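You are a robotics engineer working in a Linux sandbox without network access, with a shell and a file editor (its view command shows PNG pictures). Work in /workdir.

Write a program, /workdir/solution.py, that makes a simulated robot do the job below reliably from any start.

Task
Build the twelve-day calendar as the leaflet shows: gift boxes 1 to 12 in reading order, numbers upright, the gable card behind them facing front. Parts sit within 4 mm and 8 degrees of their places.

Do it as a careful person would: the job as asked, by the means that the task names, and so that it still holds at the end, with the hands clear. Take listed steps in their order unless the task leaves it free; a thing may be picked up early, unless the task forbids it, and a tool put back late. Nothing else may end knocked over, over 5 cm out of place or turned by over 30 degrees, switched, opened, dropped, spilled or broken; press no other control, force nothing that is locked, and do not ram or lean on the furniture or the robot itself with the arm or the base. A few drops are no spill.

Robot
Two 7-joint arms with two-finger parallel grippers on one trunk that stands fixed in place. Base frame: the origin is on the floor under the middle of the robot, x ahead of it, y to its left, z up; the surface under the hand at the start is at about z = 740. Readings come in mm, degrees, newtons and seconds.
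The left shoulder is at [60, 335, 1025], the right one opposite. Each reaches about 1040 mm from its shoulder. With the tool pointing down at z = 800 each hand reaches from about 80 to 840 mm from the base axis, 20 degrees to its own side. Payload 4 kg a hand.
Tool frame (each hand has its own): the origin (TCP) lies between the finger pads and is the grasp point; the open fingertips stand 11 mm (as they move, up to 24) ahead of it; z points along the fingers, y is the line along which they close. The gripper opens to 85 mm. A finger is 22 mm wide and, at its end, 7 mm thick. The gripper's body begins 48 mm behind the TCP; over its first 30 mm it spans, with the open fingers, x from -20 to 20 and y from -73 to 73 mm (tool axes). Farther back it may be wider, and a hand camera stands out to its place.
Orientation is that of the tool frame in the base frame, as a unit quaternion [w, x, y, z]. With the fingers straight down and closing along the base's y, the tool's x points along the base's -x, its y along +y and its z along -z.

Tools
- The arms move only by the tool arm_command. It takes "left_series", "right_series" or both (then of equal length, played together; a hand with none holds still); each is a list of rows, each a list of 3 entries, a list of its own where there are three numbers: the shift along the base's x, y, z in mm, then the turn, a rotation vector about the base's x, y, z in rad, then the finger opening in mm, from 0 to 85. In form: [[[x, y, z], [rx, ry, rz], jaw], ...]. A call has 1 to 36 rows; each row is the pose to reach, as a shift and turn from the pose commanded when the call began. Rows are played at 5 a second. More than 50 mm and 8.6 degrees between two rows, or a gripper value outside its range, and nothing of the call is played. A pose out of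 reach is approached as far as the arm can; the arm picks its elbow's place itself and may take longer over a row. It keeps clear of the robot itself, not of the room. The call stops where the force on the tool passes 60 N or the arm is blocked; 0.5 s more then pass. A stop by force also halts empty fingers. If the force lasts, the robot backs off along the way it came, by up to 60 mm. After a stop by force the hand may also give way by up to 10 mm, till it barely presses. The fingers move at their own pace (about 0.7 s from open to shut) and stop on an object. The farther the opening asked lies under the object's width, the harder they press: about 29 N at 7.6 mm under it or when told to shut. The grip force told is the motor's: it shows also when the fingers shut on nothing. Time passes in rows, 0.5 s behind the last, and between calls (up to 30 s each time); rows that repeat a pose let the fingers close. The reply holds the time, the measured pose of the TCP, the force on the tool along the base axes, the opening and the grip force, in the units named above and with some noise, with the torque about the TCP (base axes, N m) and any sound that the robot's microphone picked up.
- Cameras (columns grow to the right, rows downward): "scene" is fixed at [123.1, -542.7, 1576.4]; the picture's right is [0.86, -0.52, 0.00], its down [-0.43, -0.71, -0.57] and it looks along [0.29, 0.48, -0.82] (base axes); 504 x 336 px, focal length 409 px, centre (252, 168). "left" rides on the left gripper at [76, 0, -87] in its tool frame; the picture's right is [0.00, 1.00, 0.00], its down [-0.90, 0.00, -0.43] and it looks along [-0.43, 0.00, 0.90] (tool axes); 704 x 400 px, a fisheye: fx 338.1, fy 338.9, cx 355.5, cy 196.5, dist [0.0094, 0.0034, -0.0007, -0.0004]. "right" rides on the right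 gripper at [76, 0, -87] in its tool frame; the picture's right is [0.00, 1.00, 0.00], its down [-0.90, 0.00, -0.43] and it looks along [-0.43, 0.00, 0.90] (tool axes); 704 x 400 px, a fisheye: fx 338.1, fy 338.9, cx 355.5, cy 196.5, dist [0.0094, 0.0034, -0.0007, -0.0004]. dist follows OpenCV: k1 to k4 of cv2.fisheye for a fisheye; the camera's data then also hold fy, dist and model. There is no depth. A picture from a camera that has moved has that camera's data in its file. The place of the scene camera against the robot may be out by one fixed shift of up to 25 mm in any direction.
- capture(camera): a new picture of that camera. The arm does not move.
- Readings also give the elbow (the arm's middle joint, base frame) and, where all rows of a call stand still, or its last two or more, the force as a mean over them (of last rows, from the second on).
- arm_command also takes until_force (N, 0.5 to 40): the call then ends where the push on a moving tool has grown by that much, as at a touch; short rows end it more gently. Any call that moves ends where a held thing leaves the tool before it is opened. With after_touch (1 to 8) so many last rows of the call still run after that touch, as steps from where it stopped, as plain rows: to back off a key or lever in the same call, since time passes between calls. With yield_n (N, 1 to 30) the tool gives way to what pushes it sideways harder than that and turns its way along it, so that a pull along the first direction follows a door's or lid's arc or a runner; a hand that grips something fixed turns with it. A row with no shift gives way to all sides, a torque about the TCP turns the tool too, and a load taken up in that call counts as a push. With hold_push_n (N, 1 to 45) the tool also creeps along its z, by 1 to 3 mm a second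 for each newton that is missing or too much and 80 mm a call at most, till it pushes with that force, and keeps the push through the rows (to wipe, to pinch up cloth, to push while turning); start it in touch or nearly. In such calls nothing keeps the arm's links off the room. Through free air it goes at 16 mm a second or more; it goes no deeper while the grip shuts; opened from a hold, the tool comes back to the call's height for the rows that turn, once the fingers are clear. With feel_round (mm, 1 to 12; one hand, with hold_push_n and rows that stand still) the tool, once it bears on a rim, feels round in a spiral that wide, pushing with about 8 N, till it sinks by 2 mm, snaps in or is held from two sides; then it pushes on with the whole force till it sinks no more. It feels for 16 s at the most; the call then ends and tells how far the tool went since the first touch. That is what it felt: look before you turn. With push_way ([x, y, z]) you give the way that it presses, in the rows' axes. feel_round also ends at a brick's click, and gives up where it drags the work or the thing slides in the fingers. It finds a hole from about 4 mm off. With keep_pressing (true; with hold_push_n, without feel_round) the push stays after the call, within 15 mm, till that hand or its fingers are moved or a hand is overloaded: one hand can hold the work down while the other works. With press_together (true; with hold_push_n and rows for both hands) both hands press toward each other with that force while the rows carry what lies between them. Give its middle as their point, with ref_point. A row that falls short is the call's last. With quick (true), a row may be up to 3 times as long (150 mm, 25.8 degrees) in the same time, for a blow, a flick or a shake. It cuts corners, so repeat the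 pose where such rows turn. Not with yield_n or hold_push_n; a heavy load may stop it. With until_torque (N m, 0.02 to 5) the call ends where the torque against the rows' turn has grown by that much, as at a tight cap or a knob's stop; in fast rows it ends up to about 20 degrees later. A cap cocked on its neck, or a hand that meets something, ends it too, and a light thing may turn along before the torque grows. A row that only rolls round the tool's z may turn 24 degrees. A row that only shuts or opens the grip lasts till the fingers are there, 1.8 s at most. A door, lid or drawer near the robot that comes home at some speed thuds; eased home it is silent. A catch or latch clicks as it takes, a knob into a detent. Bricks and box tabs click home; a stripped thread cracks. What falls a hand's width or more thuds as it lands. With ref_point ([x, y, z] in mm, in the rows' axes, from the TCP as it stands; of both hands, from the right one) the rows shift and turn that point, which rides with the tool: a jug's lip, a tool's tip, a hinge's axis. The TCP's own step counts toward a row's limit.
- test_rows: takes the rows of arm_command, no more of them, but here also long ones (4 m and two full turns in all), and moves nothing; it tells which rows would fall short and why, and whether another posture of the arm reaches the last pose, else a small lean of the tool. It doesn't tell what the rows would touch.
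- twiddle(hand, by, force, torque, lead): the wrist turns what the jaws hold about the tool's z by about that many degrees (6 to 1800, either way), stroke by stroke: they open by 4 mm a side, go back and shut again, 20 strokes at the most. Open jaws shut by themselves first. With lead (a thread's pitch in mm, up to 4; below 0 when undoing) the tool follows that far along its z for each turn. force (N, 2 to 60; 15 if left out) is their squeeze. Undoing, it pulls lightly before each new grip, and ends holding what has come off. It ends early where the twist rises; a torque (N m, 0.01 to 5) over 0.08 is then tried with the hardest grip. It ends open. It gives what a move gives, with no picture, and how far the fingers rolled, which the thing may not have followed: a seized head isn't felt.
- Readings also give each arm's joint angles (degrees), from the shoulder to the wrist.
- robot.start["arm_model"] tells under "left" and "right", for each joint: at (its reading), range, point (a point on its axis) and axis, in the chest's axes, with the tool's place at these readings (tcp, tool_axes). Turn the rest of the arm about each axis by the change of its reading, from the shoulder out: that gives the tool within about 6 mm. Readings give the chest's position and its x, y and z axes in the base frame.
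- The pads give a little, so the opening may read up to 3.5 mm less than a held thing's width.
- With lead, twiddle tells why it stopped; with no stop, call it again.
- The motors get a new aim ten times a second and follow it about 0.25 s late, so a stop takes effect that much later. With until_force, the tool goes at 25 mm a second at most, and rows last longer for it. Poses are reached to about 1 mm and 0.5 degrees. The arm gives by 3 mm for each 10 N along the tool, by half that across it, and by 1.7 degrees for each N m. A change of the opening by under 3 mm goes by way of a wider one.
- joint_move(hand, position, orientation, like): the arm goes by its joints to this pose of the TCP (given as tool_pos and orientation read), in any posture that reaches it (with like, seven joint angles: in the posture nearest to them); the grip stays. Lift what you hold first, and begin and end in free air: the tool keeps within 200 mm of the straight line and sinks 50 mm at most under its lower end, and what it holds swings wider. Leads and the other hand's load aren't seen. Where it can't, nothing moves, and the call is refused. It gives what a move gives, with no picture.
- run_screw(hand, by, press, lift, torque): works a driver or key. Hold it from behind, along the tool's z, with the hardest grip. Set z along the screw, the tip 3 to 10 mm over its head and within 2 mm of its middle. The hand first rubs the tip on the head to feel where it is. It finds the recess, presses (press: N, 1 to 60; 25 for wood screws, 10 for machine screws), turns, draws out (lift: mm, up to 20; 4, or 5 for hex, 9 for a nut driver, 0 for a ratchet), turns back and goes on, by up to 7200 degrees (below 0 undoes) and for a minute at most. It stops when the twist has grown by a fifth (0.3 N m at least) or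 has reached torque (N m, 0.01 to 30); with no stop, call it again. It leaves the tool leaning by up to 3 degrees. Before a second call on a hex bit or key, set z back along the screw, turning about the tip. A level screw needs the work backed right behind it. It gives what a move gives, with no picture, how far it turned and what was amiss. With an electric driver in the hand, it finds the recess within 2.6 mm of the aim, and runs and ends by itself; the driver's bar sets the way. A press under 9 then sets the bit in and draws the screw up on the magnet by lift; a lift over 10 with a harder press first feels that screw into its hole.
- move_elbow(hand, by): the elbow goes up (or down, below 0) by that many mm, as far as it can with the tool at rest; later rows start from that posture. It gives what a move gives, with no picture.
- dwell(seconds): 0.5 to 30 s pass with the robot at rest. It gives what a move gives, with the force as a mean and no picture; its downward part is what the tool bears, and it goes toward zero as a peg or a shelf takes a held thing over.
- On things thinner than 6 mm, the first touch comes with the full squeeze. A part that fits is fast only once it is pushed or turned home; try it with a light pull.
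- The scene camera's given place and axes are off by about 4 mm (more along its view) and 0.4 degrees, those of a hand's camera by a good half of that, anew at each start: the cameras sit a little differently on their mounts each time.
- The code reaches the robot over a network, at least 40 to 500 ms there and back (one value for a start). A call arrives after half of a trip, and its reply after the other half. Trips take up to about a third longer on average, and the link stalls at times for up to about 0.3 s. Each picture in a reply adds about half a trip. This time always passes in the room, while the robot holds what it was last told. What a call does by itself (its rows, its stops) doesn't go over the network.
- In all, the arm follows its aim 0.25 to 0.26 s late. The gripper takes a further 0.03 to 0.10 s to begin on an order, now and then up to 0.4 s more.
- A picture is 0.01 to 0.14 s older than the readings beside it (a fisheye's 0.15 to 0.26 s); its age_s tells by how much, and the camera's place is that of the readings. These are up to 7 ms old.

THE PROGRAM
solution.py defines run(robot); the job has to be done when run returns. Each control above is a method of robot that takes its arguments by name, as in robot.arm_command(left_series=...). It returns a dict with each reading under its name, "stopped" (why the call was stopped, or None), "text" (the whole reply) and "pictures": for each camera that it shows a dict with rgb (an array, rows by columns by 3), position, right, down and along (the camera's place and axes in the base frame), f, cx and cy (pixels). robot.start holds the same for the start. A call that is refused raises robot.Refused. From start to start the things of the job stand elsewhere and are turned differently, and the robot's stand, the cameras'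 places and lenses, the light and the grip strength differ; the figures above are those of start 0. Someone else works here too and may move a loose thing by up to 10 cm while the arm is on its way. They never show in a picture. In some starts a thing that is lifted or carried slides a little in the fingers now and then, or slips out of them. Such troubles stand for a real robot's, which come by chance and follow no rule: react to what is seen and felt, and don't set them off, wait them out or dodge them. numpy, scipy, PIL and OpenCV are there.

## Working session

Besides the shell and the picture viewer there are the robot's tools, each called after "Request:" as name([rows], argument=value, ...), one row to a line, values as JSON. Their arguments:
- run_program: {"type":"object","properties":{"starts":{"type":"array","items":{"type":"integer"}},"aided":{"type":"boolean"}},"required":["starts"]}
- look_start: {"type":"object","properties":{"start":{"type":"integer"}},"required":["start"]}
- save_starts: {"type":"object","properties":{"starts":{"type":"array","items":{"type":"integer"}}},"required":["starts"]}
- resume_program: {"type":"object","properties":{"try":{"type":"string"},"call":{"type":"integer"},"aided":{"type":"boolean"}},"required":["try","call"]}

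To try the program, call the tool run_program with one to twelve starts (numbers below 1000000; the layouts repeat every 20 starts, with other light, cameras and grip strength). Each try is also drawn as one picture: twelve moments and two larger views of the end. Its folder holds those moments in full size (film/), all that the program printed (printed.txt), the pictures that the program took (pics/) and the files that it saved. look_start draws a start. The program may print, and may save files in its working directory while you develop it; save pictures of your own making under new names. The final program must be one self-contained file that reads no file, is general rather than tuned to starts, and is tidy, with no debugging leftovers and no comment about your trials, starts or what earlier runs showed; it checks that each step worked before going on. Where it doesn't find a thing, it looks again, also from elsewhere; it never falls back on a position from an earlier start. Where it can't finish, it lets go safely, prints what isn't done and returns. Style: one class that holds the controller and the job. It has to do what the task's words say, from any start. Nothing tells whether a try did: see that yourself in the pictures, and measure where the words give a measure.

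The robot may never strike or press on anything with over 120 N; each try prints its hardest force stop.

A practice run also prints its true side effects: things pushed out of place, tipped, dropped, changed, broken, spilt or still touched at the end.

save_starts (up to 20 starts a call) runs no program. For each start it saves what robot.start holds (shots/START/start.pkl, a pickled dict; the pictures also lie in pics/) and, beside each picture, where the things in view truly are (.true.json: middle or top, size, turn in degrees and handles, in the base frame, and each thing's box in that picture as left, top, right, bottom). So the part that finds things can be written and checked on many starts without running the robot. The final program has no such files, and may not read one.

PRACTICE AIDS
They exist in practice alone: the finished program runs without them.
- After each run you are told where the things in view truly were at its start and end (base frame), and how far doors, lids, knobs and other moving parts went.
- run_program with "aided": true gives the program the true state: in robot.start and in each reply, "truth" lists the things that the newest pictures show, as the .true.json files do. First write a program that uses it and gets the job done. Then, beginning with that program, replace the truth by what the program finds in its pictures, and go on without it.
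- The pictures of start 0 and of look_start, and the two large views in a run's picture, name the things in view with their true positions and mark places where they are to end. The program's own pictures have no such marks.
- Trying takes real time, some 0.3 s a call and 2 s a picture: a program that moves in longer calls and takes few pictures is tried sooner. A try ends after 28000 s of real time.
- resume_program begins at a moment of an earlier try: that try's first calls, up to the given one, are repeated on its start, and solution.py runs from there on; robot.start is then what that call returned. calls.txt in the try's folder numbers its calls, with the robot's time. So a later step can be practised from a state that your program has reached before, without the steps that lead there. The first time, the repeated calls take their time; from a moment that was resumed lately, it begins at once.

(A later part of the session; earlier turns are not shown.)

View /workdir/view/sheet.png

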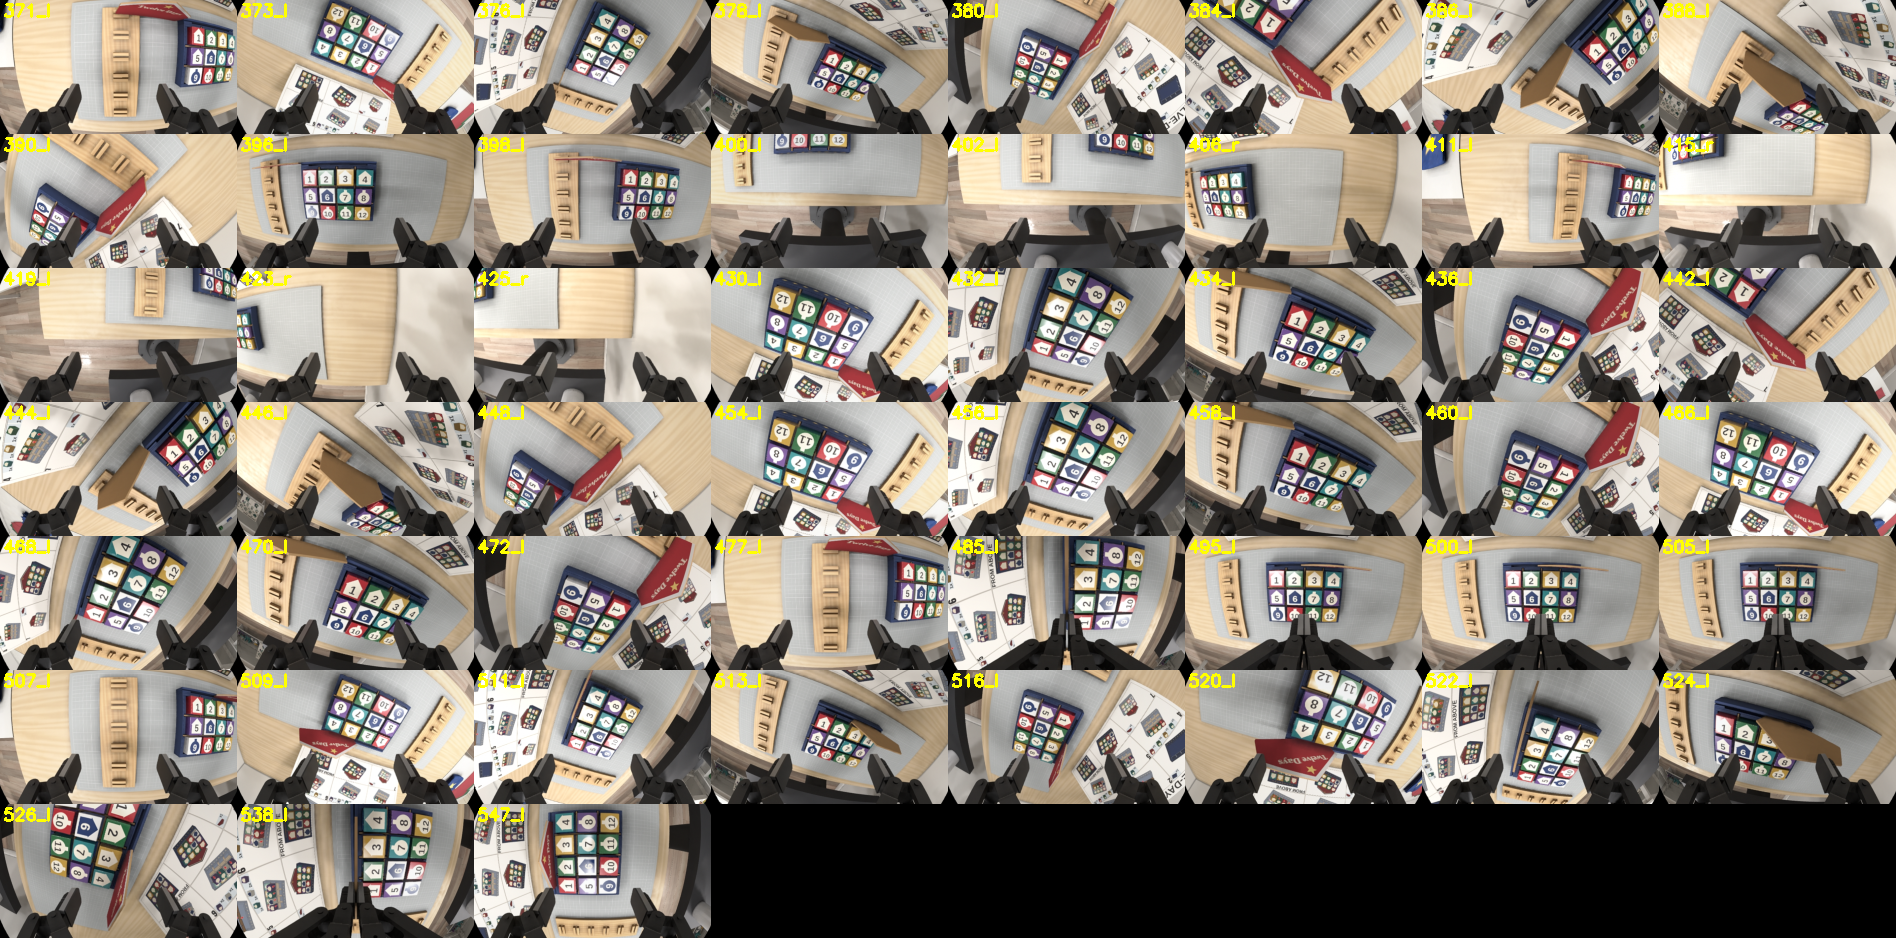

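```bash
cd /workdir; python3 - <<'E'
import cv2, numpy as np
ims=[]
for n in ('371','384','388','390','477','485','495','513','520'):
    im = cv2.imread(f'runs/044_start152/pics/{n}_left.png')
    im = cv2.resize(im, None, fx=.9, fy=.9, interpolation=cv2.INTER_AREA)
    cv2.putText(im, n, (5, 25), 0, .9, (0, 255, 255), 2)
    ims.append(im)
cv2.imwrite('view/prev.png', np.vstack([np.hstack(ims[k:k+3]) for k in (0,3,6)]))
E
grep -n capture runs/044_start152/calls.txt | tail -54 | cut -d: -f1 | tr '\n' ' '; cat dev/off.py | head -40; cat runs/044_start152/pics/384_left.json; grep -n "def " src/b_see.py
```

```text
304 311 316 326 328 330 332 334 338 340 342 344 349 351 353 355 359 363 367 371 375 377 381 383 385 387 392 394 396 398 403 405 407 409 414 416 418 420 425 433 442 447 452 454 456 458 460 462 466 468 470 472 483 492 import sys, pickle, json, time, cv2, numpy as np, types, glob
sys.path.insert(0,'/workdir/dev')
from mont import mont
np.set_printoptions(suppress=True,linewidth=200,precision=2)
src=''.join(open(f).read() for f in sorted(glob.glob('/workdir/src/*.py')))
open('/tmp/core.py','w').write(src); sys.path.insert(0,'/tmp')
from core import *
def shot(s):
    d=pickle.load(open(f'/workdir/shots/{s}/start.pkl','rb'))
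    c=Calendar(types.SimpleNamespace(start=d))
    T=json.load(open(f'/workdir/shots/{s}/pics/000_scene.true.json'))['things']
    return c,[c.view_of(h,d['pictures'][h]) for h in HANDS],T
def logged(run,c=None):
    L=pickle.load(open(f'/workdir/runs/{run}/log.pkl','rb'))
    c=c or Calendar(types.SimpleNamespace(start=list(L.values())[0]['last']))
    def get(n):
        e=L[n]; c.state=e['last']; p=dict(e['pic']); p['rgb']=cv2.imread(f'/workdir/runs/{run}/{n}.png')[:,:,::-1].copy()
        if 'mount' in e: c.mount=e['mount']; c.white=dict(e['white'])
        return c.view_of(e['hand'],p)
    return c,get,L
def img(v,mask=True):
    im=np.clip(v.rgb,0,255).astype(np.uint8)[:,:,::-1].copy()
    if mask:
        cs,_=cv2.findContours(v.free,cv2.RETR_LIST,cv2.CHAIN_APPROX_NONE); cv2.drawContours(im,cs,-1,(0,255,0),1)
    return im
def draw(c,v,im,where,corners,col=(0,0,255),k=1):
    W=placed(where,corners); ring=c.outline(v,W)
    for a,b in zip(ring,np.roll(ring,-1)):
        uv=(c.project(v,W[a]+np.linspace(0,1,15)[:,None]*(W[b]-W[a]))+.5)*k-.5
        cv2.polylines(im,[(uv*16).astype(np.int32)],False,col,1,cv2.LINE_AA,4)
{"position": [561.9, 171.5, 988.8], "right": [-0.6128, 0.7902, -0.0022], "down": [0.6747, 0.5246, 0.5192], "along": [0.4114, 0.3167, -0.8546], "f": 338.1, "cx": 355.5, "cy": 196.5, "fy": 338.9, "dist": [0.0094, 0.0034, -0.0007, -0.0004], "model": "fisheye", "age_s": 0.176}3:    def shoot(self, hand):
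7:    def view_of(self, hand, picture):
38:    def neutral_colour(self, view):
51:    def hide(self, view, corners, margin=6):
62:    def project(view, points):
70:    def pixels(view, spots):
82:    def colours(self, view, points):
86:    def likeness(colours, material):
98:    def floor_plan(centre, half, step, height):
104:    def search(self, views, material, height, inside, outside, step=3.):
130:    def outline(view, corners):
140:    def trace(self, view, where, shape, reach):
176:    def misfit(self, view, where, traced):
180:    def support(self, views, where, shapes):
189:    def fit_outline(self, views, where, shapes, spread, reaches=(12, 6, 3)):
196:            def residual(x):
204:    def fit_mounts(self, views, hand):
209:        def seat(x):
217:            def residual(x):
228:    def face_front(self, views, frame):
236:        def contrast(where):
247:    def spot_frame(self, views):
254:    def spot_rack(self, views, slots):
273:    def draw_label(number, scale=8):
275:        def cells(points):
295:    def label_layers(self, number, points, blur):
300:    def turned_labels(self):
309:    def read_lid(self, view, where, number):
321:    def colour_match(shades, number):
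332:    def spot_boxes(self, view, height=MAT_Z + BOX_HEIGHT):
378:    def name_boxes(self, views, height=MAT_Z + BOX_HEIGHT):
392:    def hand_pose(self, hand):
399:    def tip(opening):
```

View /workdir/view/prev.png

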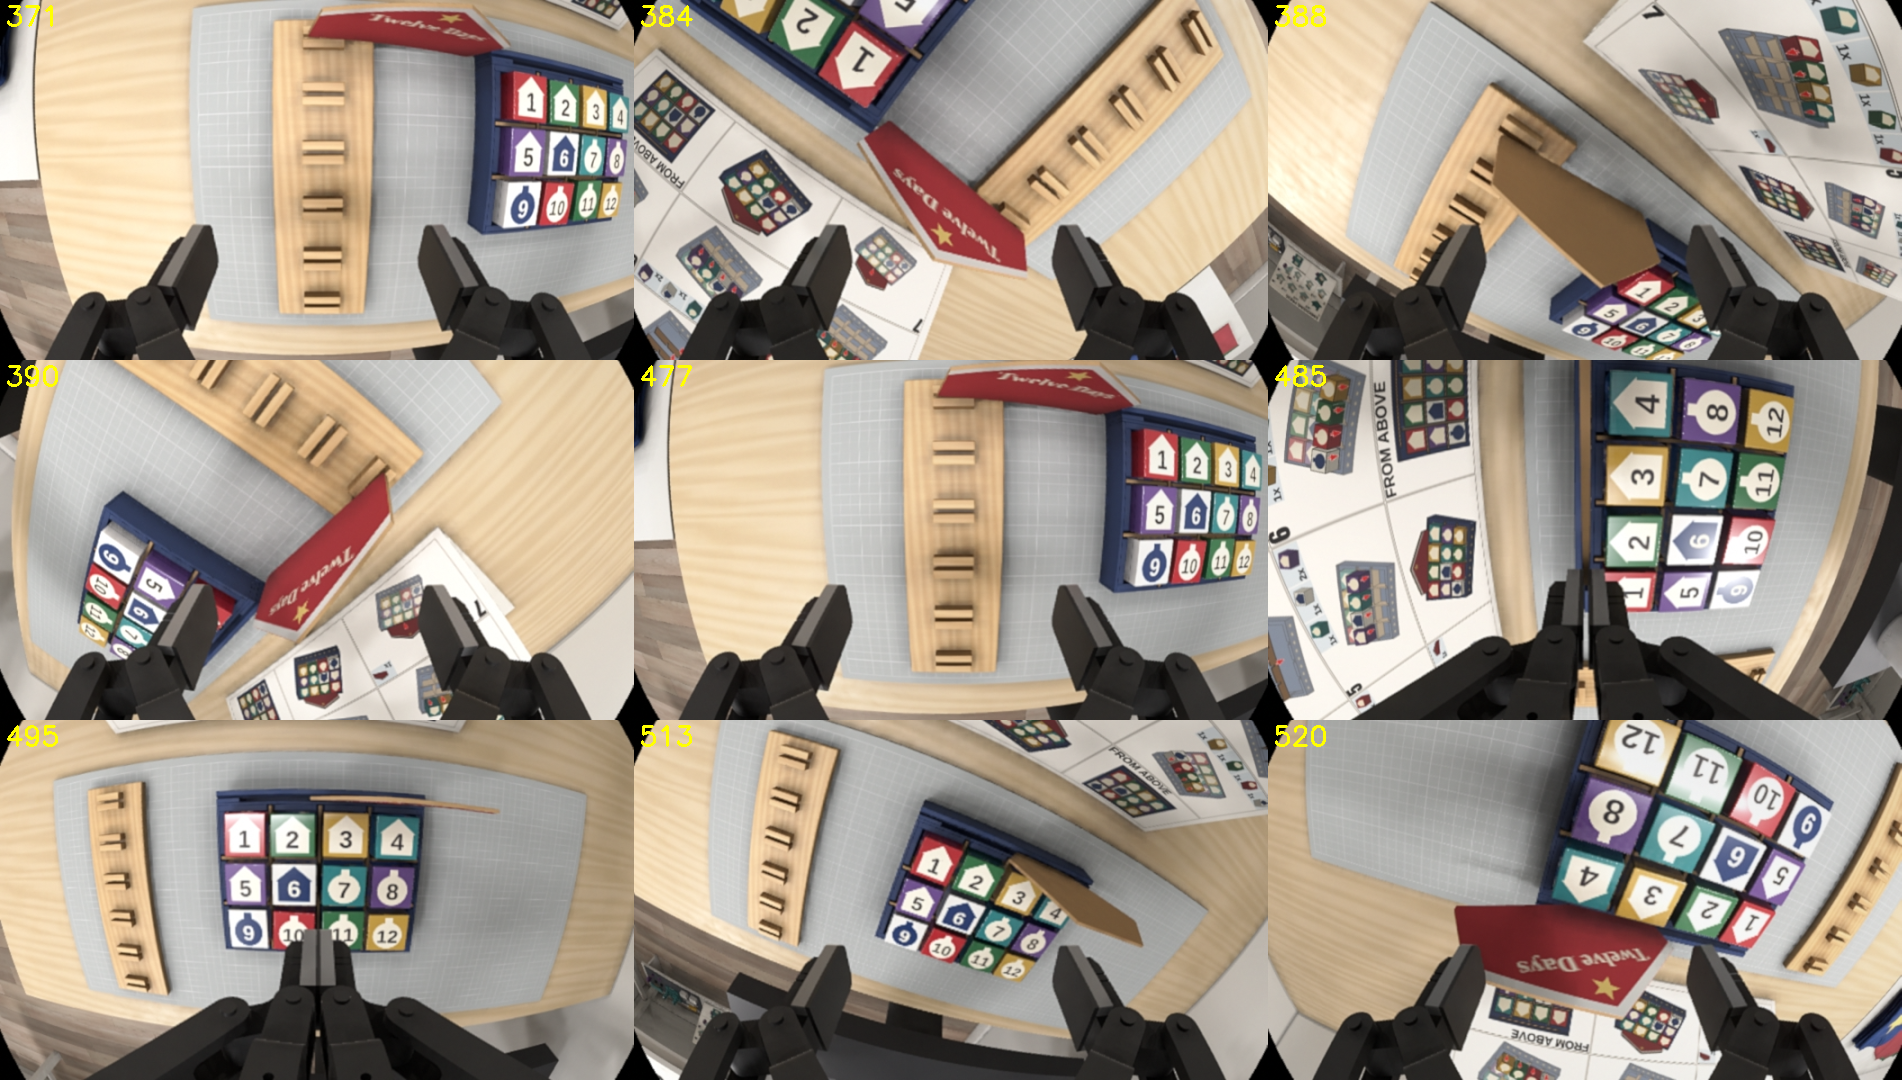

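```bash
cd /workdir; cmp <(cat src/*.py) solution.py && echo same; wc -l src/*.py; ls; ls runs | tail -30
```

```text
same
  247 src/a_head.py
  402 src/b_see.py
  267 src/c_move.py
  567 src/d_job.py
  187 src/e_hunt.py
  153 src/f_rescue.py
   54 src/g_main.py
 1877 total
__pycache__
dev
mk.sh
pics
runs
shots
solution.py
src
start0
view
036_start131
037_start131
038_start131
039_start131
040_start131
041_start131
042_start43
042_start48
042_start54
042_start57
043_start136
043_start137
043_start138
043_start139
043_start140
043_start141
043_start142
043_start143
043_start144
043_start145
043_start146
043_start147
044_start148
044_start149
044_start150
044_start151
044_start152
044_start153
044_start154
044_start155
```

```bash
cd /workdir; cat src/a*.py src/b*.py
```

```text
"""Builds the twelve-day calendar: dividers, numbered gift boxes, gable card.

Poses are 4x4 matrices in the base frame (mm, degrees). A hand's pose has z up along the
hand, the fingers closing along y and the camera on its -x side. A part's pose has x along
the reading direction and y toward the calendar's back. Its origin is the middle of the
underside (frame, dividers, card) or of the labelled top (boxes).
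"""
import copy
from contextlib import suppress
from functools import partial
from itertools import product
from types import SimpleNamespace

import cv2
import numpy as np
from scipy.ndimage import gaussian_filter1d
from scipy.optimize import linear_sum_assignment
from scipy.spatial.transform import Rotation

# Robot.
HANDS = ('left', 'right')
SHOULDER = {'left': np.array([60., 335., 1025.]), 'right': np.array([60., -335., 1025.])}
WRIST, ARM_REACH, WRIST_TURN = 310., 722., 160.
UPPER_ARM, FOREARM = 420., 314.
CAMERA = np.array([-75.6, 0., 87.1])
TOOL_DOWN = np.diag([-1., 1., -1.])
PARK = {'left': [320, 470, 1030], 'right': [320, -380, 1030]}
PARK_JOINTS = [0, 0, 0, 110, 0, 70, 0]
CRUISE = 900.
SIDE = {'left': 1, 'right': -1}
OTHER = {'left': 'right', 'right': 'left'}
TIP_BY_OPENING = ([0, 20, 44, 56, 70, 85], [24., 23.8, 21.8, 19.9, 16.2, 10.8])

# Kit, as the leaflet shows it.
TABLE_Z, MAT_Z = 740., 746.
FLOOR, RIM, FRAME_X, FRAME_Y = 6., 36., 105.5, 87.
PITCH, GRID_Y, CARD_SLOT_Y, FRONT_WALL_Y = 49., -6., 77.5, -82.5
CELL, DEPTH = 46., RIM - FLOOR
BOX, BOX_HEIGHT = 43., 46.
CUBE, CUBE_WIDTH = 22., 44.5
BOX_GRIP, BOX_HOVER = 11., 60.
RACK_PITCH, RACK_BOARD, RACK_X, RACK_Y = 50., 12., 40., 140.
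RACK_ORDER = ('short', 'short', 'short', 'long', 'long', 'card')
CARD = RACK_ORDER.index('card')
PLATE_OUTLINE = {
    'long': [(100, 0), (102, 2), (102, 30)],
    'short': [(75, 0), (77, 2), (77, 30)],
    'card': [(78, 0), (80, 2), (80, 62), (0, 108)],
}
PINCH_ALONG = {'long': (25, -25, 50, 70), 'short': (0, 25, 50), 'card': (0,)}
PINCH_DEPTH = {'long': 15, 'short': 15, 'card': 28}
NOTCHES = {'long': ((-49, 0, 49), 8), 'short': ((-24.5, 24.5), -8)}
NAMES = {'long': 'long divider', 'short': 'short divider', 'card': 'gable card'}
BOX_COLOUR = dict(enumerate(
    'red green yellow teal purple white teal purple white red green yellow'.split(), 1))
HUE = {'red': 356., 'wood': 35., 'yellow': 43., 'green': 134., 'teal': 183., 'purple': 266.}
HOUSE = [(0, 19.5), (17.8, 4.2), (15.6, 4.2), (15.6, -16.8), (-15.6, -16.8), (-15.6, 4.2),
         (-17.8, 4.2)]
BAUBLE = [(4, 18.2),
          *((15.5 * np.sin(a), 15.5 * np.cos(a) - 3) for a in np.linspace(.26, 6.023, 38)),
          (-4, 18.2)]
DIGIT_STROKES = {
    '0': [[0, 7, 3, 6, 4.3, 2, 4.3, -2, 3, -6, 0, -7, -3, -6, -4.3, -2, -4.3, 2, -3, 6, 0, 7]],
    '1': [[-4.3, 4, .3, 7, .3, -7], [-4.3, -7, 5, -7]],
    '2': [[-4.2, 4, -2.7, 6.3, 0, 7, 2.8, 6.3, 4, 3.7, 3, 1, -2.5, -3.7, -4.3, -7, 4.7, -7]],
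    '3': [[-4.2, 4.3, -2.5, 6.5, 0, 7, 2.8, 6.3, 3.9, 3.8, 2.6, 1.2, -1, .3, 3, -.8, 4.3, -3.6,
           3, -6.3, 0, -7, -2.8, -6.4, -4.4, -4]],
    '4': [[2.6, -7.3, 2.6, 7, -4.8, -3.6, 5.2, -3.6]],
    '5': [[3.9, 7, -3.3, 7, -3.8, .3, 0, 2, 3, 1, 4.3, -2.4, 3, -6, 0, -7, -2.8, -6.4, -4.3, -4.3]],
    '6': [[3.8, 5, 2.3, 6.7, 0, 7, -2.9, 5.3, -4.1, 0, -3.2, -5, 0, -7, 3, -6, 4.3, -2.6, 3, .9,
           0, 1.9, -3.9, -.8]],
    '7': [[-4.5, 7, 4.3, 7, 1, 1.5, -.8, -3, -1.3, -7.3]],
    '8': [[0, .4, -3, 1.6, -3.9, 4, -2.7, 6.4, 0, 7.1, 2.7, 6.4, 3.9, 4, 3, 1.6, 0, .4, -3.2, -.9,
           -4.3, -3.5, -3, -6.3, 0, -7.1, 3, -6.3, 4.3, -3.5, 3.2, -.9, 0, .4]],
    '9': [[-3.8, -5, -2.3, -6.7, 0, -7, 2.9, -5.3, 4.1, 0, 3.2, 5, 0, 7, -3, 6, -4.3, 2.6, -3, -.9,
           0, -1.9, 3.9, .8]],
}

# Raster of the height map: its corner, rows and columns, and step.
MAP_CORNER, MAP_SIZE, MAP_STEP = np.array([100., -800.]), (800, 500), 2.

# Spread of the expected pose for a fit: x, y, z, yaw, pitch, roll.
FIXED = 1e-3
ON_TABLE = (20, 20, FIXED, 10, FIXED, FIXED)
NEARLY_STILL = (2, 2, FIXED, 1, FIXED, FIXED)
FALLEN = (4, 4, 4, 5, 5, 8)


def pose(x=0., y=0., z=0., yaw=0., pitch=0., roll=0.):
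    matrix = np.eye(4)
    matrix[:3, :3] = Rotation.from_euler('ZYX', [yaw, pitch, roll], degrees=True).as_matrix()
    matrix[:3, 3] = x, y, z
    return matrix


def coords(matrix):
    """x, y, z, yaw, pitch and roll of a pose."""
    return np.r_[matrix[:3, 3], Rotation.from_matrix(matrix[:3, :3]).as_euler('ZYX', degrees=True)]


def offset(base, other):
    """The coordinates of one pose in the axes of another."""
    return coords(np.linalg.inv(base) @ other)


def placed(matrix, points):
    return np.asarray(points, float) @ matrix[:3, :3].T + matrix[:3, 3]


def wrap(angle):
    return (angle + 180.) % 360. - 180.


def grid(xs, ys, zs=(0.,)):
    return np.array(list(product(xs, ys, zs)), float)


def solve(residual, spread, scale, start=None, steps=5):
    """Robust Gauss-Newton with a zero-mean prior; gives the solution and its residuals."""
    spread = np.array(spread, float)
    x = np.zeros(len(spread)) if start is None else start.copy()
    free = np.flatnonzero(spread > FIXED)
    for _ in range(steps):
        r = residual(x)
        slope = np.stack([(residual(x + .1 * np.eye(len(x))[i]) - r) / .1 for i in free], 1)
        weighted = slope.T / (scale ** 2 + r ** 2)
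        prior = 1 / spread[free] ** 2
        gradient = weighted @ r + prior * x[free]
        x[free] -= np.linalg.solve(weighted @ slope + np.diag(prior), gradient)
    return x, residual(x)


def apart(a, b):
    """The distance between the origins of two poses in the level plane."""
    return np.linalg.norm(a[:2, 3] - b[:2, 3])


def nearer_hand(point):
    return 'left' if point[1] > 0 else 'right'


def tilt(matrix):
    return np.degrees(np.arccos(np.clip(matrix[2, 2], -1, 1)))


def solid(corners, material):
    """A convex shape, seen by its silhouette."""
    return SimpleNamespace(corners=np.array(corners, float), edges=None, material=material)


def mirrored(outline, ys):
    return [(side * x, y, z) for x, z in outline for side in (-1, 1) for y in ys]


def label(number):
    """The house or bauble on a box's lid, as edges that run clockwise."""
    corners = np.pad(HOUSE if number <= 6 else BAUBLE, ((0, 0), (0, 1)))
    edges = np.stack([corners, np.roll(corners, -1, 0)], 1)
    edges = edges[np.linalg.norm(edges[:, 0] - edges[:, 1], axis=1) > 2.3]
    return SimpleNamespace(corners=corners, edges=edges,
                           material='dark' if BOX_COLOUR[number] == 'white' else 'pale')


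def block(x, y, top, bottom=0.):
    return grid((-x, x), (-y, y), (bottom, top))


def figure(faces, colour):
    """What is looked for when a part has fallen: faces round its middle, and their colour.

    A face is an axis, its distance along that axis, and its corners in the two other axes.
    It stands for the opposite face as well. Its edges become points with outward directions.
    """
    points, outward, axes = [], [], []
    for axis, distance, corners in faces:
        ring = np.insert(np.array(corners, float), axis, distance, axis=1)
        for a, b in zip(ring, np.roll(ring, -1, 0)):
            count = int(np.linalg.norm(b - a) / 20) + 1
            normal = np.cross(b - a, np.eye(3)[axis]) / np.linalg.norm(b - a)
            points += [a + (b - a) * (k + .5) / count for k in range(count)]
            outward += [normal * np.sign(normal @ (a - ring.mean(0)))] * count
            axes += [axis] * count
    return SimpleNamespace(points=np.array(points), outward=np.array(outward), axes=np.array(axes),
                           half=np.abs(points).max(0), colour=colour)


def rectangle(x, y):
    return [(-x, -y), (x, -y), (x, y), (-x, y)]


FRAME = solid(grid((-FRAME_X, FRAME_X), (-FRAME_Y, FRAME_Y), (0, RIM)), 'blue')
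PLATE = {kind: solid(mirrored(outline, (-1.5, 1.5)), 'wood')
         for kind, outline in PLATE_OUTLINE.items()}
CARD_FACE = solid(mirrored(((78, 0), (80, 2), (80, 54), (0, 99.5)), (-1.5,)), 'red')
CARD_GABLE = SimpleNamespace(edges=np.array([[(-78, -1.5, 55.1), (0, -1.5, 99.5)],
                                             [(0, -1.5, 99.5), (78, -1.5, 55.1)]]), material='red')
LABEL = {number: label(number) for number in BOX_COLOUR}
CARD_PLACE = pose(0, CARD_SLOT_Y, FLOOR)
CARD_TOP = np.array([(x, 0, 108 - 46 * abs(x) / 80) for x in range(-80, 81, 10)])
BOX_CORNERS = grid((-BOX / 2, BOX / 2), (-BOX / 2, BOX / 2), (-BOX_HEIGHT, 0))
BOX_ABOVE_RIM = grid((-BOX / 2, BOX / 2), (-BOX / 2, BOX / 2), (DEPTH - BOX_HEIGHT, 0))
BOX_FOOT = SimpleNamespace(edges=np.array([grid((-21.2,), (-17, 17), (-BOX_HEIGHT,))] * 2),
                           material=None)
LID_POINTS = grid(np.arange(-19.5, 20), np.arange(-19.5, 20))
CUBE_TURNS = [pose(0, 0, 0, 0, pitch, roll) @ pose(yaw=yaw) for yaw in range(0, 360, 90)
              for pitch, roll in ((0, 0), (0, 90), (0, 180), (0, -90), (90, 0), (-90, 0))]
BOX_FIGURE = {number: figure([(axis, CUBE, rectangle(CUBE, CUBE)) for axis in range(3)], colour)
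              for number, colour in BOX_COLOUR.items()}
PLATE_FIGURES = {
    'long': [figure([(1, 1.5, rectangle(102, 15))], 'wood')],
    'short': [figure([(1, 1.5, rectangle(77, 15))], 'wood')],
    'card': [figure([(1, 1.5, [(-80, -54), (80, -54), (80, eaves), (0, eaves + 46), (-80, eaves)])],
                    colour) for eaves, colour in ((0, 'red'), (8, 'wood'))],
}
# Points on a hand's camera and wrist.
HAND_BODY = np.vstack([CAMERA + grid(*[np.linspace(-28, 28, 8)] * 2, (-18, 35)),
                       *(placed(pose(yaw=yaw), grid((50,), (0,), range(80, 320, 20)))
                         for yaw in range(0, 360, 15))])
# Where a hand holds a part out to the other one: the two lean apart at a right angle.
MEETING = {hand: pose(470, 0, 910, 180, 0, 45 * SIDE[hand]) for hand in HANDS}


class Calendar:
    """The controller of both arms and the job."""

    def __init__(self, robot):
        self.robot = robot
        self.state = robot.start
        self.aim = {hand: self.hand_pose(hand) for hand in HANDS}
        self.jaw = {hand: 85. for hand in HANDS}
        self.mount = {hand: np.zeros(6) for hand in HANDS}
        self.white = {}
        self.labels = {number: self.draw_label(number) for number in BOX_COLOUR}
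        self.label_bank = self.turned_labels()
        self.frame = None
        self.rack = None
        self.boxes = {}
        self.racked = set(range(len(RACK_ORDER)))
        self.seated = set()
        self.walls = {(0, 0), (0, 4), (1, 0), (1, 3)}
        self.load = None
        self.last_held = None
        self.misses = []
        self.dice = np.random.default_rng(0)
        self.work_area = None
        self.active = None

    # ------------------------------------------------------------------ pictures

    def shoot(self, hand):
        self.state = {**self.state, **self.robot.capture(camera=hand)}
        return self.view_of(hand, self.state['pictures'][hand])

    def view_of(self, hand, picture):
        """A picture with its camera model and a mask of the pixels that show the room."""
        given = np.eye(4)
        axes = np.array([picture['right'], picture['down'], picture['along']]).T
        given[:3, :3] = Rotation.from_matrix(axes).as_matrix()
        given[:3, 3] = picture['position']
        view = SimpleNamespace(
            hand=hand, given=given, eye=given @ pose(*self.mount[hand]),
            tool=self.hand_pose(hand),
            rgb=picture['rgb'].astype(np.float32), dist=picture['dist'],
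            focal=np.array([picture['f'], picture['fy']]),
            centre=np.array([picture['cx'], picture['cy']]))
        rows, columns = np.indices(view.rgb.shape[:2])
        in_lens = np.hypot(columns - view.centre[0], rows - view.centre[1]) < 345
        view.free = in_lens.astype(np.uint8)
        view.free[[0, 1, -2, -1]] = 0
        half = self.state[hand + '_grip_width'] / 2
        tip = -self.tip(2 * half)
        for side in (-1, 1):
            pad = grid((-12, 12), (side * half, side * (half + 8)), (tip, tip + 38))
            back = grid((-10, 10), (side * (half + 5), side * (half + 17)), (tip + 34,))
            knuckle = grid((-21, 21), (side * (half + 1), side * (half + 30)), (tip + 38,))
            root = grid((-21, 21), (side * 8, side * 73), (62,))
            self.hide(view, placed(view.tool, np.vstack([pad, back])), 3)
            self.hide(view, placed(view.tool, np.vstack([knuckle, root])))
        self.hide(view, placed(view.tool, grid((-21, 21), (-30, 30), (48, 62))))
        if hand not in self.white:
            self.white[hand] = self.neutral_colour(view)
        view.rgb /= self.white[hand]
        return view

    def neutral_colour(self, view):
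        """The camera's colour cast, from the least coloured part of the work area."""
        colours, seen = self.colours(view, grid(range(300, 700, 6), range(-400, 400, 6), (MAT_Z,)))
        colours = colours[seen & (colours.min(1) > 60) & (colours.max(1) < 250)]
        white = np.ones(3, np.float32)
        if len(colours) < 200:
            return white
        for _ in range(3):
            tint = np.ptp(np.log(colours / white), axis=1)
            grey = colours[tint <= np.percentile(tint, 30)]
            white = np.median(grey / grey.mean(1, keepdims=True), axis=0)
        return white

    def hide(self, view, corners, margin=6):
        """Masks a convex body out of a view."""
        ring = self.outline(view, corners)
        steps = np.linspace(0, 1, 8, endpoint=False)[:, None]
        border = np.vstack([corners[a] + steps * (corners[b] - corners[a])
                            for a, b in zip(ring, np.roll(ring, -1))])
        polygon = [self.project(view, border).round().astype(np.int32)]
        cv2.fillPoly(view.free, polygon, 0)
        cv2.polylines(view.free, polygon, True, 0, 2 * margin)

    @staticmethod
    def project(view, points):
        local = (points - view.eye[:3, 3]) @ view.eye[:3, :3]
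        radius = np.hypot(local[..., 0], local[..., 1]) + 1e-9
        angle = np.minimum(np.arctan2(radius, local[..., 2]), 1.7)
        bent = angle * np.polyval([*view.dist[::-1], 1.], angle ** 2)
        return local[..., :2] * (bent / radius)[..., None] * view.focal + view.centre

    @staticmethod
    def pixels(view, spots):
        """Interpolated colours at picture coordinates, and which of them show the room."""
        height, width = view.free.shape
        u = np.clip(spots[..., 0], 0, width - 1.001)
        v = np.clip(spots[..., 1], 0, height - 1.001)
        i, j = v.astype(int), u.astype(int)
        a, b = (v - i)[..., None], (u - j)[..., None]
        upper = view.rgb[i, j] * (1 - b) + view.rgb[i, j + 1] * b
        lower = view.rgb[i + 1, j] * (1 - b) + view.rgb[i + 1, j + 1] * b
        seen = (view.free[i, j] > 0) & (u == spots[..., 0]) & (v == spots[..., 1])
        return upper * (1 - a) + lower * a, seen

    def colours(self, view, points):
        return self.pixels(view, self.project(view, points))

    @staticmethod
    def likeness(colours, material):
< truncated lines 334-369 >
...umn, row) = cv2.minMaxLoc(response)
            if score > best[0]:
                best = (score, pose(*plan[row, column], yaw))
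        return best[1], best[0]

    # ------------------------------------------------------------------ outlines

    @staticmethod
    def outline(view, corners):
        """The corners on a convex body's outline, in order round it."""
        rays = corners - view.eye[:3, 3]
        rays /= np.linalg.norm(rays, axis=1, keepdims=True)
        ahead = rays.mean(0) / np.linalg.norm(rays.mean(0))
        across = np.cross(view.eye[:3, 1], ahead)
        flat = rays @ np.stack([across, np.cross(ahead, across)], 1)
        flat /= np.maximum(rays @ ahead, 1e-2)[:, None]
        return cv2.convexHull(1000 * flat.astype(np.float32), returnPoints=False).ravel()

    def trace(self, view, where, shape, reach):
        """Looks across the expected outline of a shape for the place where its material ends.

        Gives the outline's points (part axes), where they were seen, the outward directions
        in the picture, and how many points were in view.
        """
        edges = shape.edges
        if edges is None:
            ring = shape.corners[self.outline(view, placed(where, shape.corners))]
            edges = np.stack([ring, np.roll(ring, -1, 0)], 1)
        lengths = np.linalg.norm(np.diff(self.project(view, placed(where, edges)), axis=1), axis=2)
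        counts = np.maximum(lengths.ravel() // 4, 1).astype(int)
        along = np.concatenate([(np.arange(count) + 1) / (count + 1) for count in counts])
        first, last = np.moveaxis(np.repeat(edges, counts, 0), 1, 0)
        points = first + along[:, None] * (last - first)
        spots = self.project(view, placed(where, points))
        tangent = self.project(view, placed(where, points + .001 * (last - first))) - spots
        tangent /= np.linalg.norm(tangent, axis=1, keepdims=True) + 1e-12
        normal = tangent[:, ::-1] * [1, -1]
        steps = np.arange(-reach - 3, reach + 3.1, .5)
        colours, seen = self.pixels(view, spots[:, None] + steps[:, None] * normal[:, None])
        change = np.linalg.norm(gaussian_filter1d(colours, 1.5, axis=1, order=1), axis=2)
        ends = np.ones_like(change)
        if shape.material:
            like = self.likeness(colours, shape.material)
            ends = np.clip(np.roll(like, 4, 1) - np.roll(like, -5, 1), 0, 1)
        peak = (change >= np.roll(change, 1, 1)) & (change > np.roll(change, -1, 1))
        usable = peak & np.roll(seen, 4, 1) & np.roll(seen, -5, 1) & (np.abs(steps) <= reach)
        score = change * ends * usable * (1 - .4 * np.abs(steps) / reach)
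        k, i = score.argmax(1).clip(1, len(steps) - 2), np.arange(len(points))
        before, top, after = change[i, k - 1], change[i, k], change[i, k + 1]
        shift = steps[k] + .25 * (before - after) / np.minimum(before - 2 * top + after, -1e-6)
        found = (score[i, k] > .8) & (ends[i, k] > .4)
        in_view = seen[:, np.abs(steps) <= 2.5].all(1).sum()
        return points[found], (spots + shift[:, None] * normal)[found], normal[found], in_view

    def misfit(self, view, where, traced):
        points, seen_at, normal, _ = traced
        return ((self.project(view, placed(where, points)) - seen_at) * normal).sum(1)

    def support(self, views, where, shapes):
        """How many points of some outlines agree with a pose, and how many are in view."""
        agree = in_view = 0
        for view, shape in product(views, shapes):
            traced = self.trace(view, where, shape, 2)
            agree += (np.abs(self.misfit(view, where, traced)) < 1.2).sum()
            in_view += traced[3]
        return agree, in_view

    def fit_outline(self, views, where, shapes, spread, reaches=(12, 6, 3)):
        """Fits a part's pose to its outline; gives it and the share of the outline that agrees."""
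        x = np.zeros(7)
        pairs = list(product(views, shapes))
        for reach in reaches:
            traced = [self.trace(view, where @ pose(*x[:6]), part, reach) for view, part in pairs]

            def residual(x):
                return np.concatenate([self.misfit(view, where @ pose(*x[:6]), t)
                                       for (view, _), t in zip(pairs, traced)]) + x[6]

            x, errors = solve(residual, [*spread, .1], reach / 5, x)
        share = (np.abs(errors) < 1.2).sum() / max(sum(t[3] for t in traced), 30)
        return where @ pose(*x[:6]), share

    def fit_mounts(self, views, hand):
        """Finds how a camera sits on its hand from views of the frame from several sides."""
        x, frame = np.zeros(13), self.frame
        spread = [20, 20, FIXED, 10, FIXED, FIXED, 2.5, 2.5, 2.5, .08, .15, .15, .2]

        def seat(x):
            for view in views:
                view.eye = view.given @ pose(*x[6:12])
            return frame @ pose(*x[:6])

        for reach in (14, 7, 3):
            traced = [self.trace(view, seat(x), FRAME, reach) for view in views]

            def residual(x):
                where = seat(x)
                return np.concatenate([self.misfit(view, where, t)
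                                       for view, t in zip(views, traced)]) + x[12]

            x, errors = solve(residual, spread, reach / 5, x)
        if (np.abs(errors) < 1.2).sum() < .65 * sum(t[3] for t in traced):
            return False
        self.frame, self.mount[hand] = seat(x), x[6:12]
        return True

    def face_front(self, views, frame):
        """Of a frame pose and its half turn, the one with the card slot at the back."""
        along = np.arange(-70, 71, 7.)
        slot_ys = np.array([GRID_Y - PITCH / 2, GRID_Y + PITCH / 2])
        dark = np.vstack([grid(along, (CARD_SLOT_Y + 1.5,), (RIM,)),
                          grid((-100, 100), slot_ys, (RIM,))])
        light = np.vstack([grid(along, (69,), (RIM,)), grid((-100, 100), -slot_ys, (RIM,))])

        def contrast(where):
            total = 0.
            for view in views:
                a, seen_a = self.colours(view, placed(where, light))
                b, seen_b = self.colours(view, placed(where, dark))
                step = np.log((a[:, 2] + 4) / (b[:, 2] + 4))
                total += np.clip(step, -.4, .4)[seen_a & seen_b].sum()
            return total

        return max((frame, frame @ pose(yaw=180)), key=contrast)

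    def spot_frame(self, views):
        rim = np.vstack([grid(np.linspace(-98, 98, 40), (-81, 81)),
                         grid((-100, 100), np.linspace(-80, 80, 32))])
        frame, score = self.search(views, 'blue', MAT_Z + .7 * RIM, rim, rim * [1.2, 1.24, 1])
        frame[2, 3] = MAT_Z
        return frame if score > .5 else None

    def spot_rack(self, views, slots):
        """The rack with parts in the given slots; its origin is under the middle of its row."""
        inside = [grid((-15, 0, 15), np.arange(-135, 120, 10.))]
        outside = [grid((-65, -55, 55, 65), np.arange(-150, 101, RACK_PITCH))]
        for slot in slots:
            half = PLATE_OUTLINE[RACK_ORDER[slot]][1][0]
            y = (slot - 2.5) * RACK_PITCH
            if RACK_ORDER[slot] != 'card':
                xs = np.arange(45, half - 3, 3.)
                inside.append(grid(np.r_[xs, -xs], (y,)))
                outside.append(grid((-half - 14, -half - 8, half + 8, half + 14), (y,)))
        rack, score = self.search(views, 'wood', MAT_Z + RACK_BOARD + 15, np.vstack(inside),
                                  np.vstack(outside))
        rack[2, 3] = MAT_Z + RACK_BOARD
        return rack if score > .5 else None

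    # ------------------------------------------------------------------ labels

    @staticmethod
    def draw_label(number, scale=8):
        """A box's label and its number as two layers, 64 mm square at 4 pixels a mm."""
        def cells(points):
            return ((np.reshape(points, (-1, 2)) + 32) * scale * 16 - 8).round().astype(np.int32)

        shape, digits = np.zeros((2, 64 * scale, 64 * scale), np.uint8)
        if number <= 6:
            cv2.fillPoly(shape, [cells(HOUSE)], 255, shift=4)
        else:
            turn = np.linspace(0, 2 * np.pi, 60)
            cv2.fillPoly(shape, [cells(15.55 * np.c_[np.cos(turn), np.sin(turn)] + [0, -3])], 255,
                         shift=4)
            cv2.fillPoly(shape, [cells([-4, 8, -4, 18.2, 4, 18.2, 4, 8])], 255, shift=4)
        text = str(number)
        size = 1. if len(text) == 1 else .9
        for k, digit in enumerate(text):
            middle = [(k - (len(text) - 1) / 2) * 11.8, -4]
            strokes = [cells(np.reshape(s, (-1, 2)) * size + middle) for s in DIGIT_STROKES[digit]]
            cv2.polylines(digits, strokes, False, 255, round(2.3 * size * scale), shift=4)
        layers = np.dstack([shape, digits]).astype(np.float32) / 255
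        return cv2.resize(layers, (256, 256), interpolation=cv2.INTER_AREA)

    def label_layers(self, number, points, blur):
        layers = cv2.GaussianBlur(self.labels[number], (0, 0), 4 * blur)
        spots = np.float32((points[..., :2] + 32) * 4 - .5).reshape(-1, points.shape[-2], 2)
        return cv2.remap(layers, spots, None, cv2.INTER_LINEAR).reshape(*points.shape[:-1], 2)

    def turned_labels(self):
        """Unit patterns of every label on a disc, for turns in steps of 6 degrees."""
        square = self.floor_plan((0, 0), (21, 21), 1.5, 0.)
        disc = np.hypot(square[..., 0], square[..., 1]) <= 21.1
        turned = np.stack([placed(pose(yaw=-yaw), square[disc]) for yaw in range(0, 360, 6)])
        bank = np.stack([self.label_layers(n, turned, .9) @ [1., -1.] for n in BOX_COLOUR])
        bank -= bank.mean(-1, keepdims=True)
        return disc, (bank / np.linalg.norm(bank, axis=-1, keepdims=True)).astype(np.float32)

    def read_lid(self, view, where, number):
        """How well a lid shows a label (at most 1), and its shades: body, label, number."""
        colours, seen = self.colours(view, placed(where, LID_POINTS))
        terms = np.c_[np.ones(len(LID_POINTS)), self.label_layers(number, LID_POINTS, .6),
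                      LID_POINTS[:, :2] / 20][seen]
        if seen.mean() < .7:
            return 0., None
        shades = np.linalg.lstsq(terms, colours[seen], rcond=None)[0]
        pattern = (terms[:, 1:3] @ shades[1:3]).var(0).sum()
        return pattern / (pattern + (colours[seen] - terms @ shades).var(0).sum() + 30), shades

    @staticmethod
    def colour_match(shades, number):
        """How well a lid's fitted shades (body, label, number) suit a box, from 0 to 1."""
        body, label = shades[0], shades[0] + shades[1]
        if (BOX_COLOUR[number] == 'white') != (label.sum() < body.sum()):
            return 0.
        if BOX_COLOUR[number] == 'white':
            return 1.
        red, green, blue = body / np.maximum(label, 1) * [1., 1., .95]
        hue = np.degrees(np.arctan2(np.sqrt(3) * (green - blue), 2 * red - green - blue))
        return float(np.exp(-(wrap(hue - HUE[BOX_COLOUR[number]]) / 45) ** 2))

    def spot_boxes(self, view, height=MAT_Z + BOX_HEIGHT):
        """The upright boxes in a view, each with its pose and its score for every number."""
        disc, bank = self.label_bank
        span = min(1.25 * (view.eye[2, 3] - height), 420)
        plan = self.floor_plan(view.eye[:2, 3], (span, span), 1.5, height)
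        colours, seen = self.colours(view, plan)
        pale = cv2.GaussianBlur(colours.min(-1).astype(np.float32), (0, 0), .5)
        area = disc.astype(np.float32)
        mean = cv2.filter2D(pale, -1, area / area.sum())
        energy = cv2.filter2D(pale ** 2, -1, area) - area.sum() * mean ** 2
        strength = np.zeros_like(pale)
        for pattern in (*bank[:6, ::3].mean(0), *bank[6:, ::3].mean(0)):
            kernel = np.zeros_like(area)
            kernel[disc] = pattern / np.linalg.norm(pattern)
            strength = np.maximum(strength, np.abs(cv2.filter2D(pale, -1, kernel)))
        strength /= np.sqrt(np.maximum(energy, 0) + area.sum() * 8 ** 2)
        strength *= cv2.filter2D(seen.astype(np.float32), -1, area / area.sum(),
                                 borderType=cv2.BORDER_CONSTANT) > .97
        windows = np.lib.stride_tricks.sliding_window_view(np.pad(pale, 16, 'edge'), disc.shape)
        signs = np.array([-1. if colour == 'white' else 1. for colour in BOX_COLOUR.values()])
        found = []
        for _ in range(30):
            _, best, _, (column, row) = cv2.minMaxLoc(strength)
            if best < .6:
                break
            cv2.circle(strength, (column, row), 8, 0, -1)
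            patches = windows[row:row + 5, column:column + 5][..., disc].reshape(-1, disc.sum())
            patches = patches - patches.mean(1, keepdims=True)
            fits = bank @ (patches / np.linalg.norm(patches, axis=1, keepdims=True)).T
            fits *= signs[:, None, None]
            index, turn, shift = np.unravel_index(fits.argmax(), fits.shape)
            if fits.max() < .68:
                continue
            centre = plan[row, column] + 1.5 * np.array([shift % 5 - 2, shift // 5 - 2, 0])
            where, share = self.fit_outline([view], pose(*centre, 6. * turn), [LABEL[index + 1]],
                                            (3, 3, FIXED, 3, FIXED, FIXED), (4, 2))
            match, shades = self.read_lid(view, where, index + 1)
            if match < .65:
                continue
            cv2.circle(strength, (column, row), 22, 0, -1)
            reading = fits.max((1, 2)) - fits.max()
            scores = {n: match * self.colour_match(shades, n) * np.exp(6 * reading[n - 1])
                      for n in BOX_COLOUR}
            found.append(SimpleNamespace(where=where, scores=scores))
        return found

    def name_boxes(self, views, height=MAT_Z + BOX_HEIGHT):
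        """Numbers and poses of the loose boxes in some views, each number given once."""
        places, taken = [], [self.boxes[n] for n in self.seated]
        for box in sorted((box for view in views for box in self.spot_boxes(view, height)),
                          key=lambda box: -max(box.scores.values())):
            if all(apart(where, box.where) > 30 for where in taken + [p.where for p in places]):
                places.append(box)
        loose = [n for n in BOX_COLOUR if n not in self.seated]
        table = np.reshape([[place.scores[n] for n in loose] for place in places], (-1, len(loose)))
        return {loose[k]: places[i].where for i, k in zip(*linear_sum_assignment(-table))
                if table[i, k] > .4}

    # ------------------------------------------------------------------ readings

    def hand_pose(self, hand):
        w, x, y, z = self.state[hand + '_orientation']
        matrix = pose(*self.state[hand + '_tool_pos'])
        matrix[:3, :3] = Rotation.from_quat([x, y, z, w]).as_matrix() @ TOOL_DOWN
        return matrix

    @staticmethod
    def tip(opening):
        """How far the fingertips stand ahead of the TCP."""
        return float(np.interp(opening, *TIP_BY_OPENING))
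```

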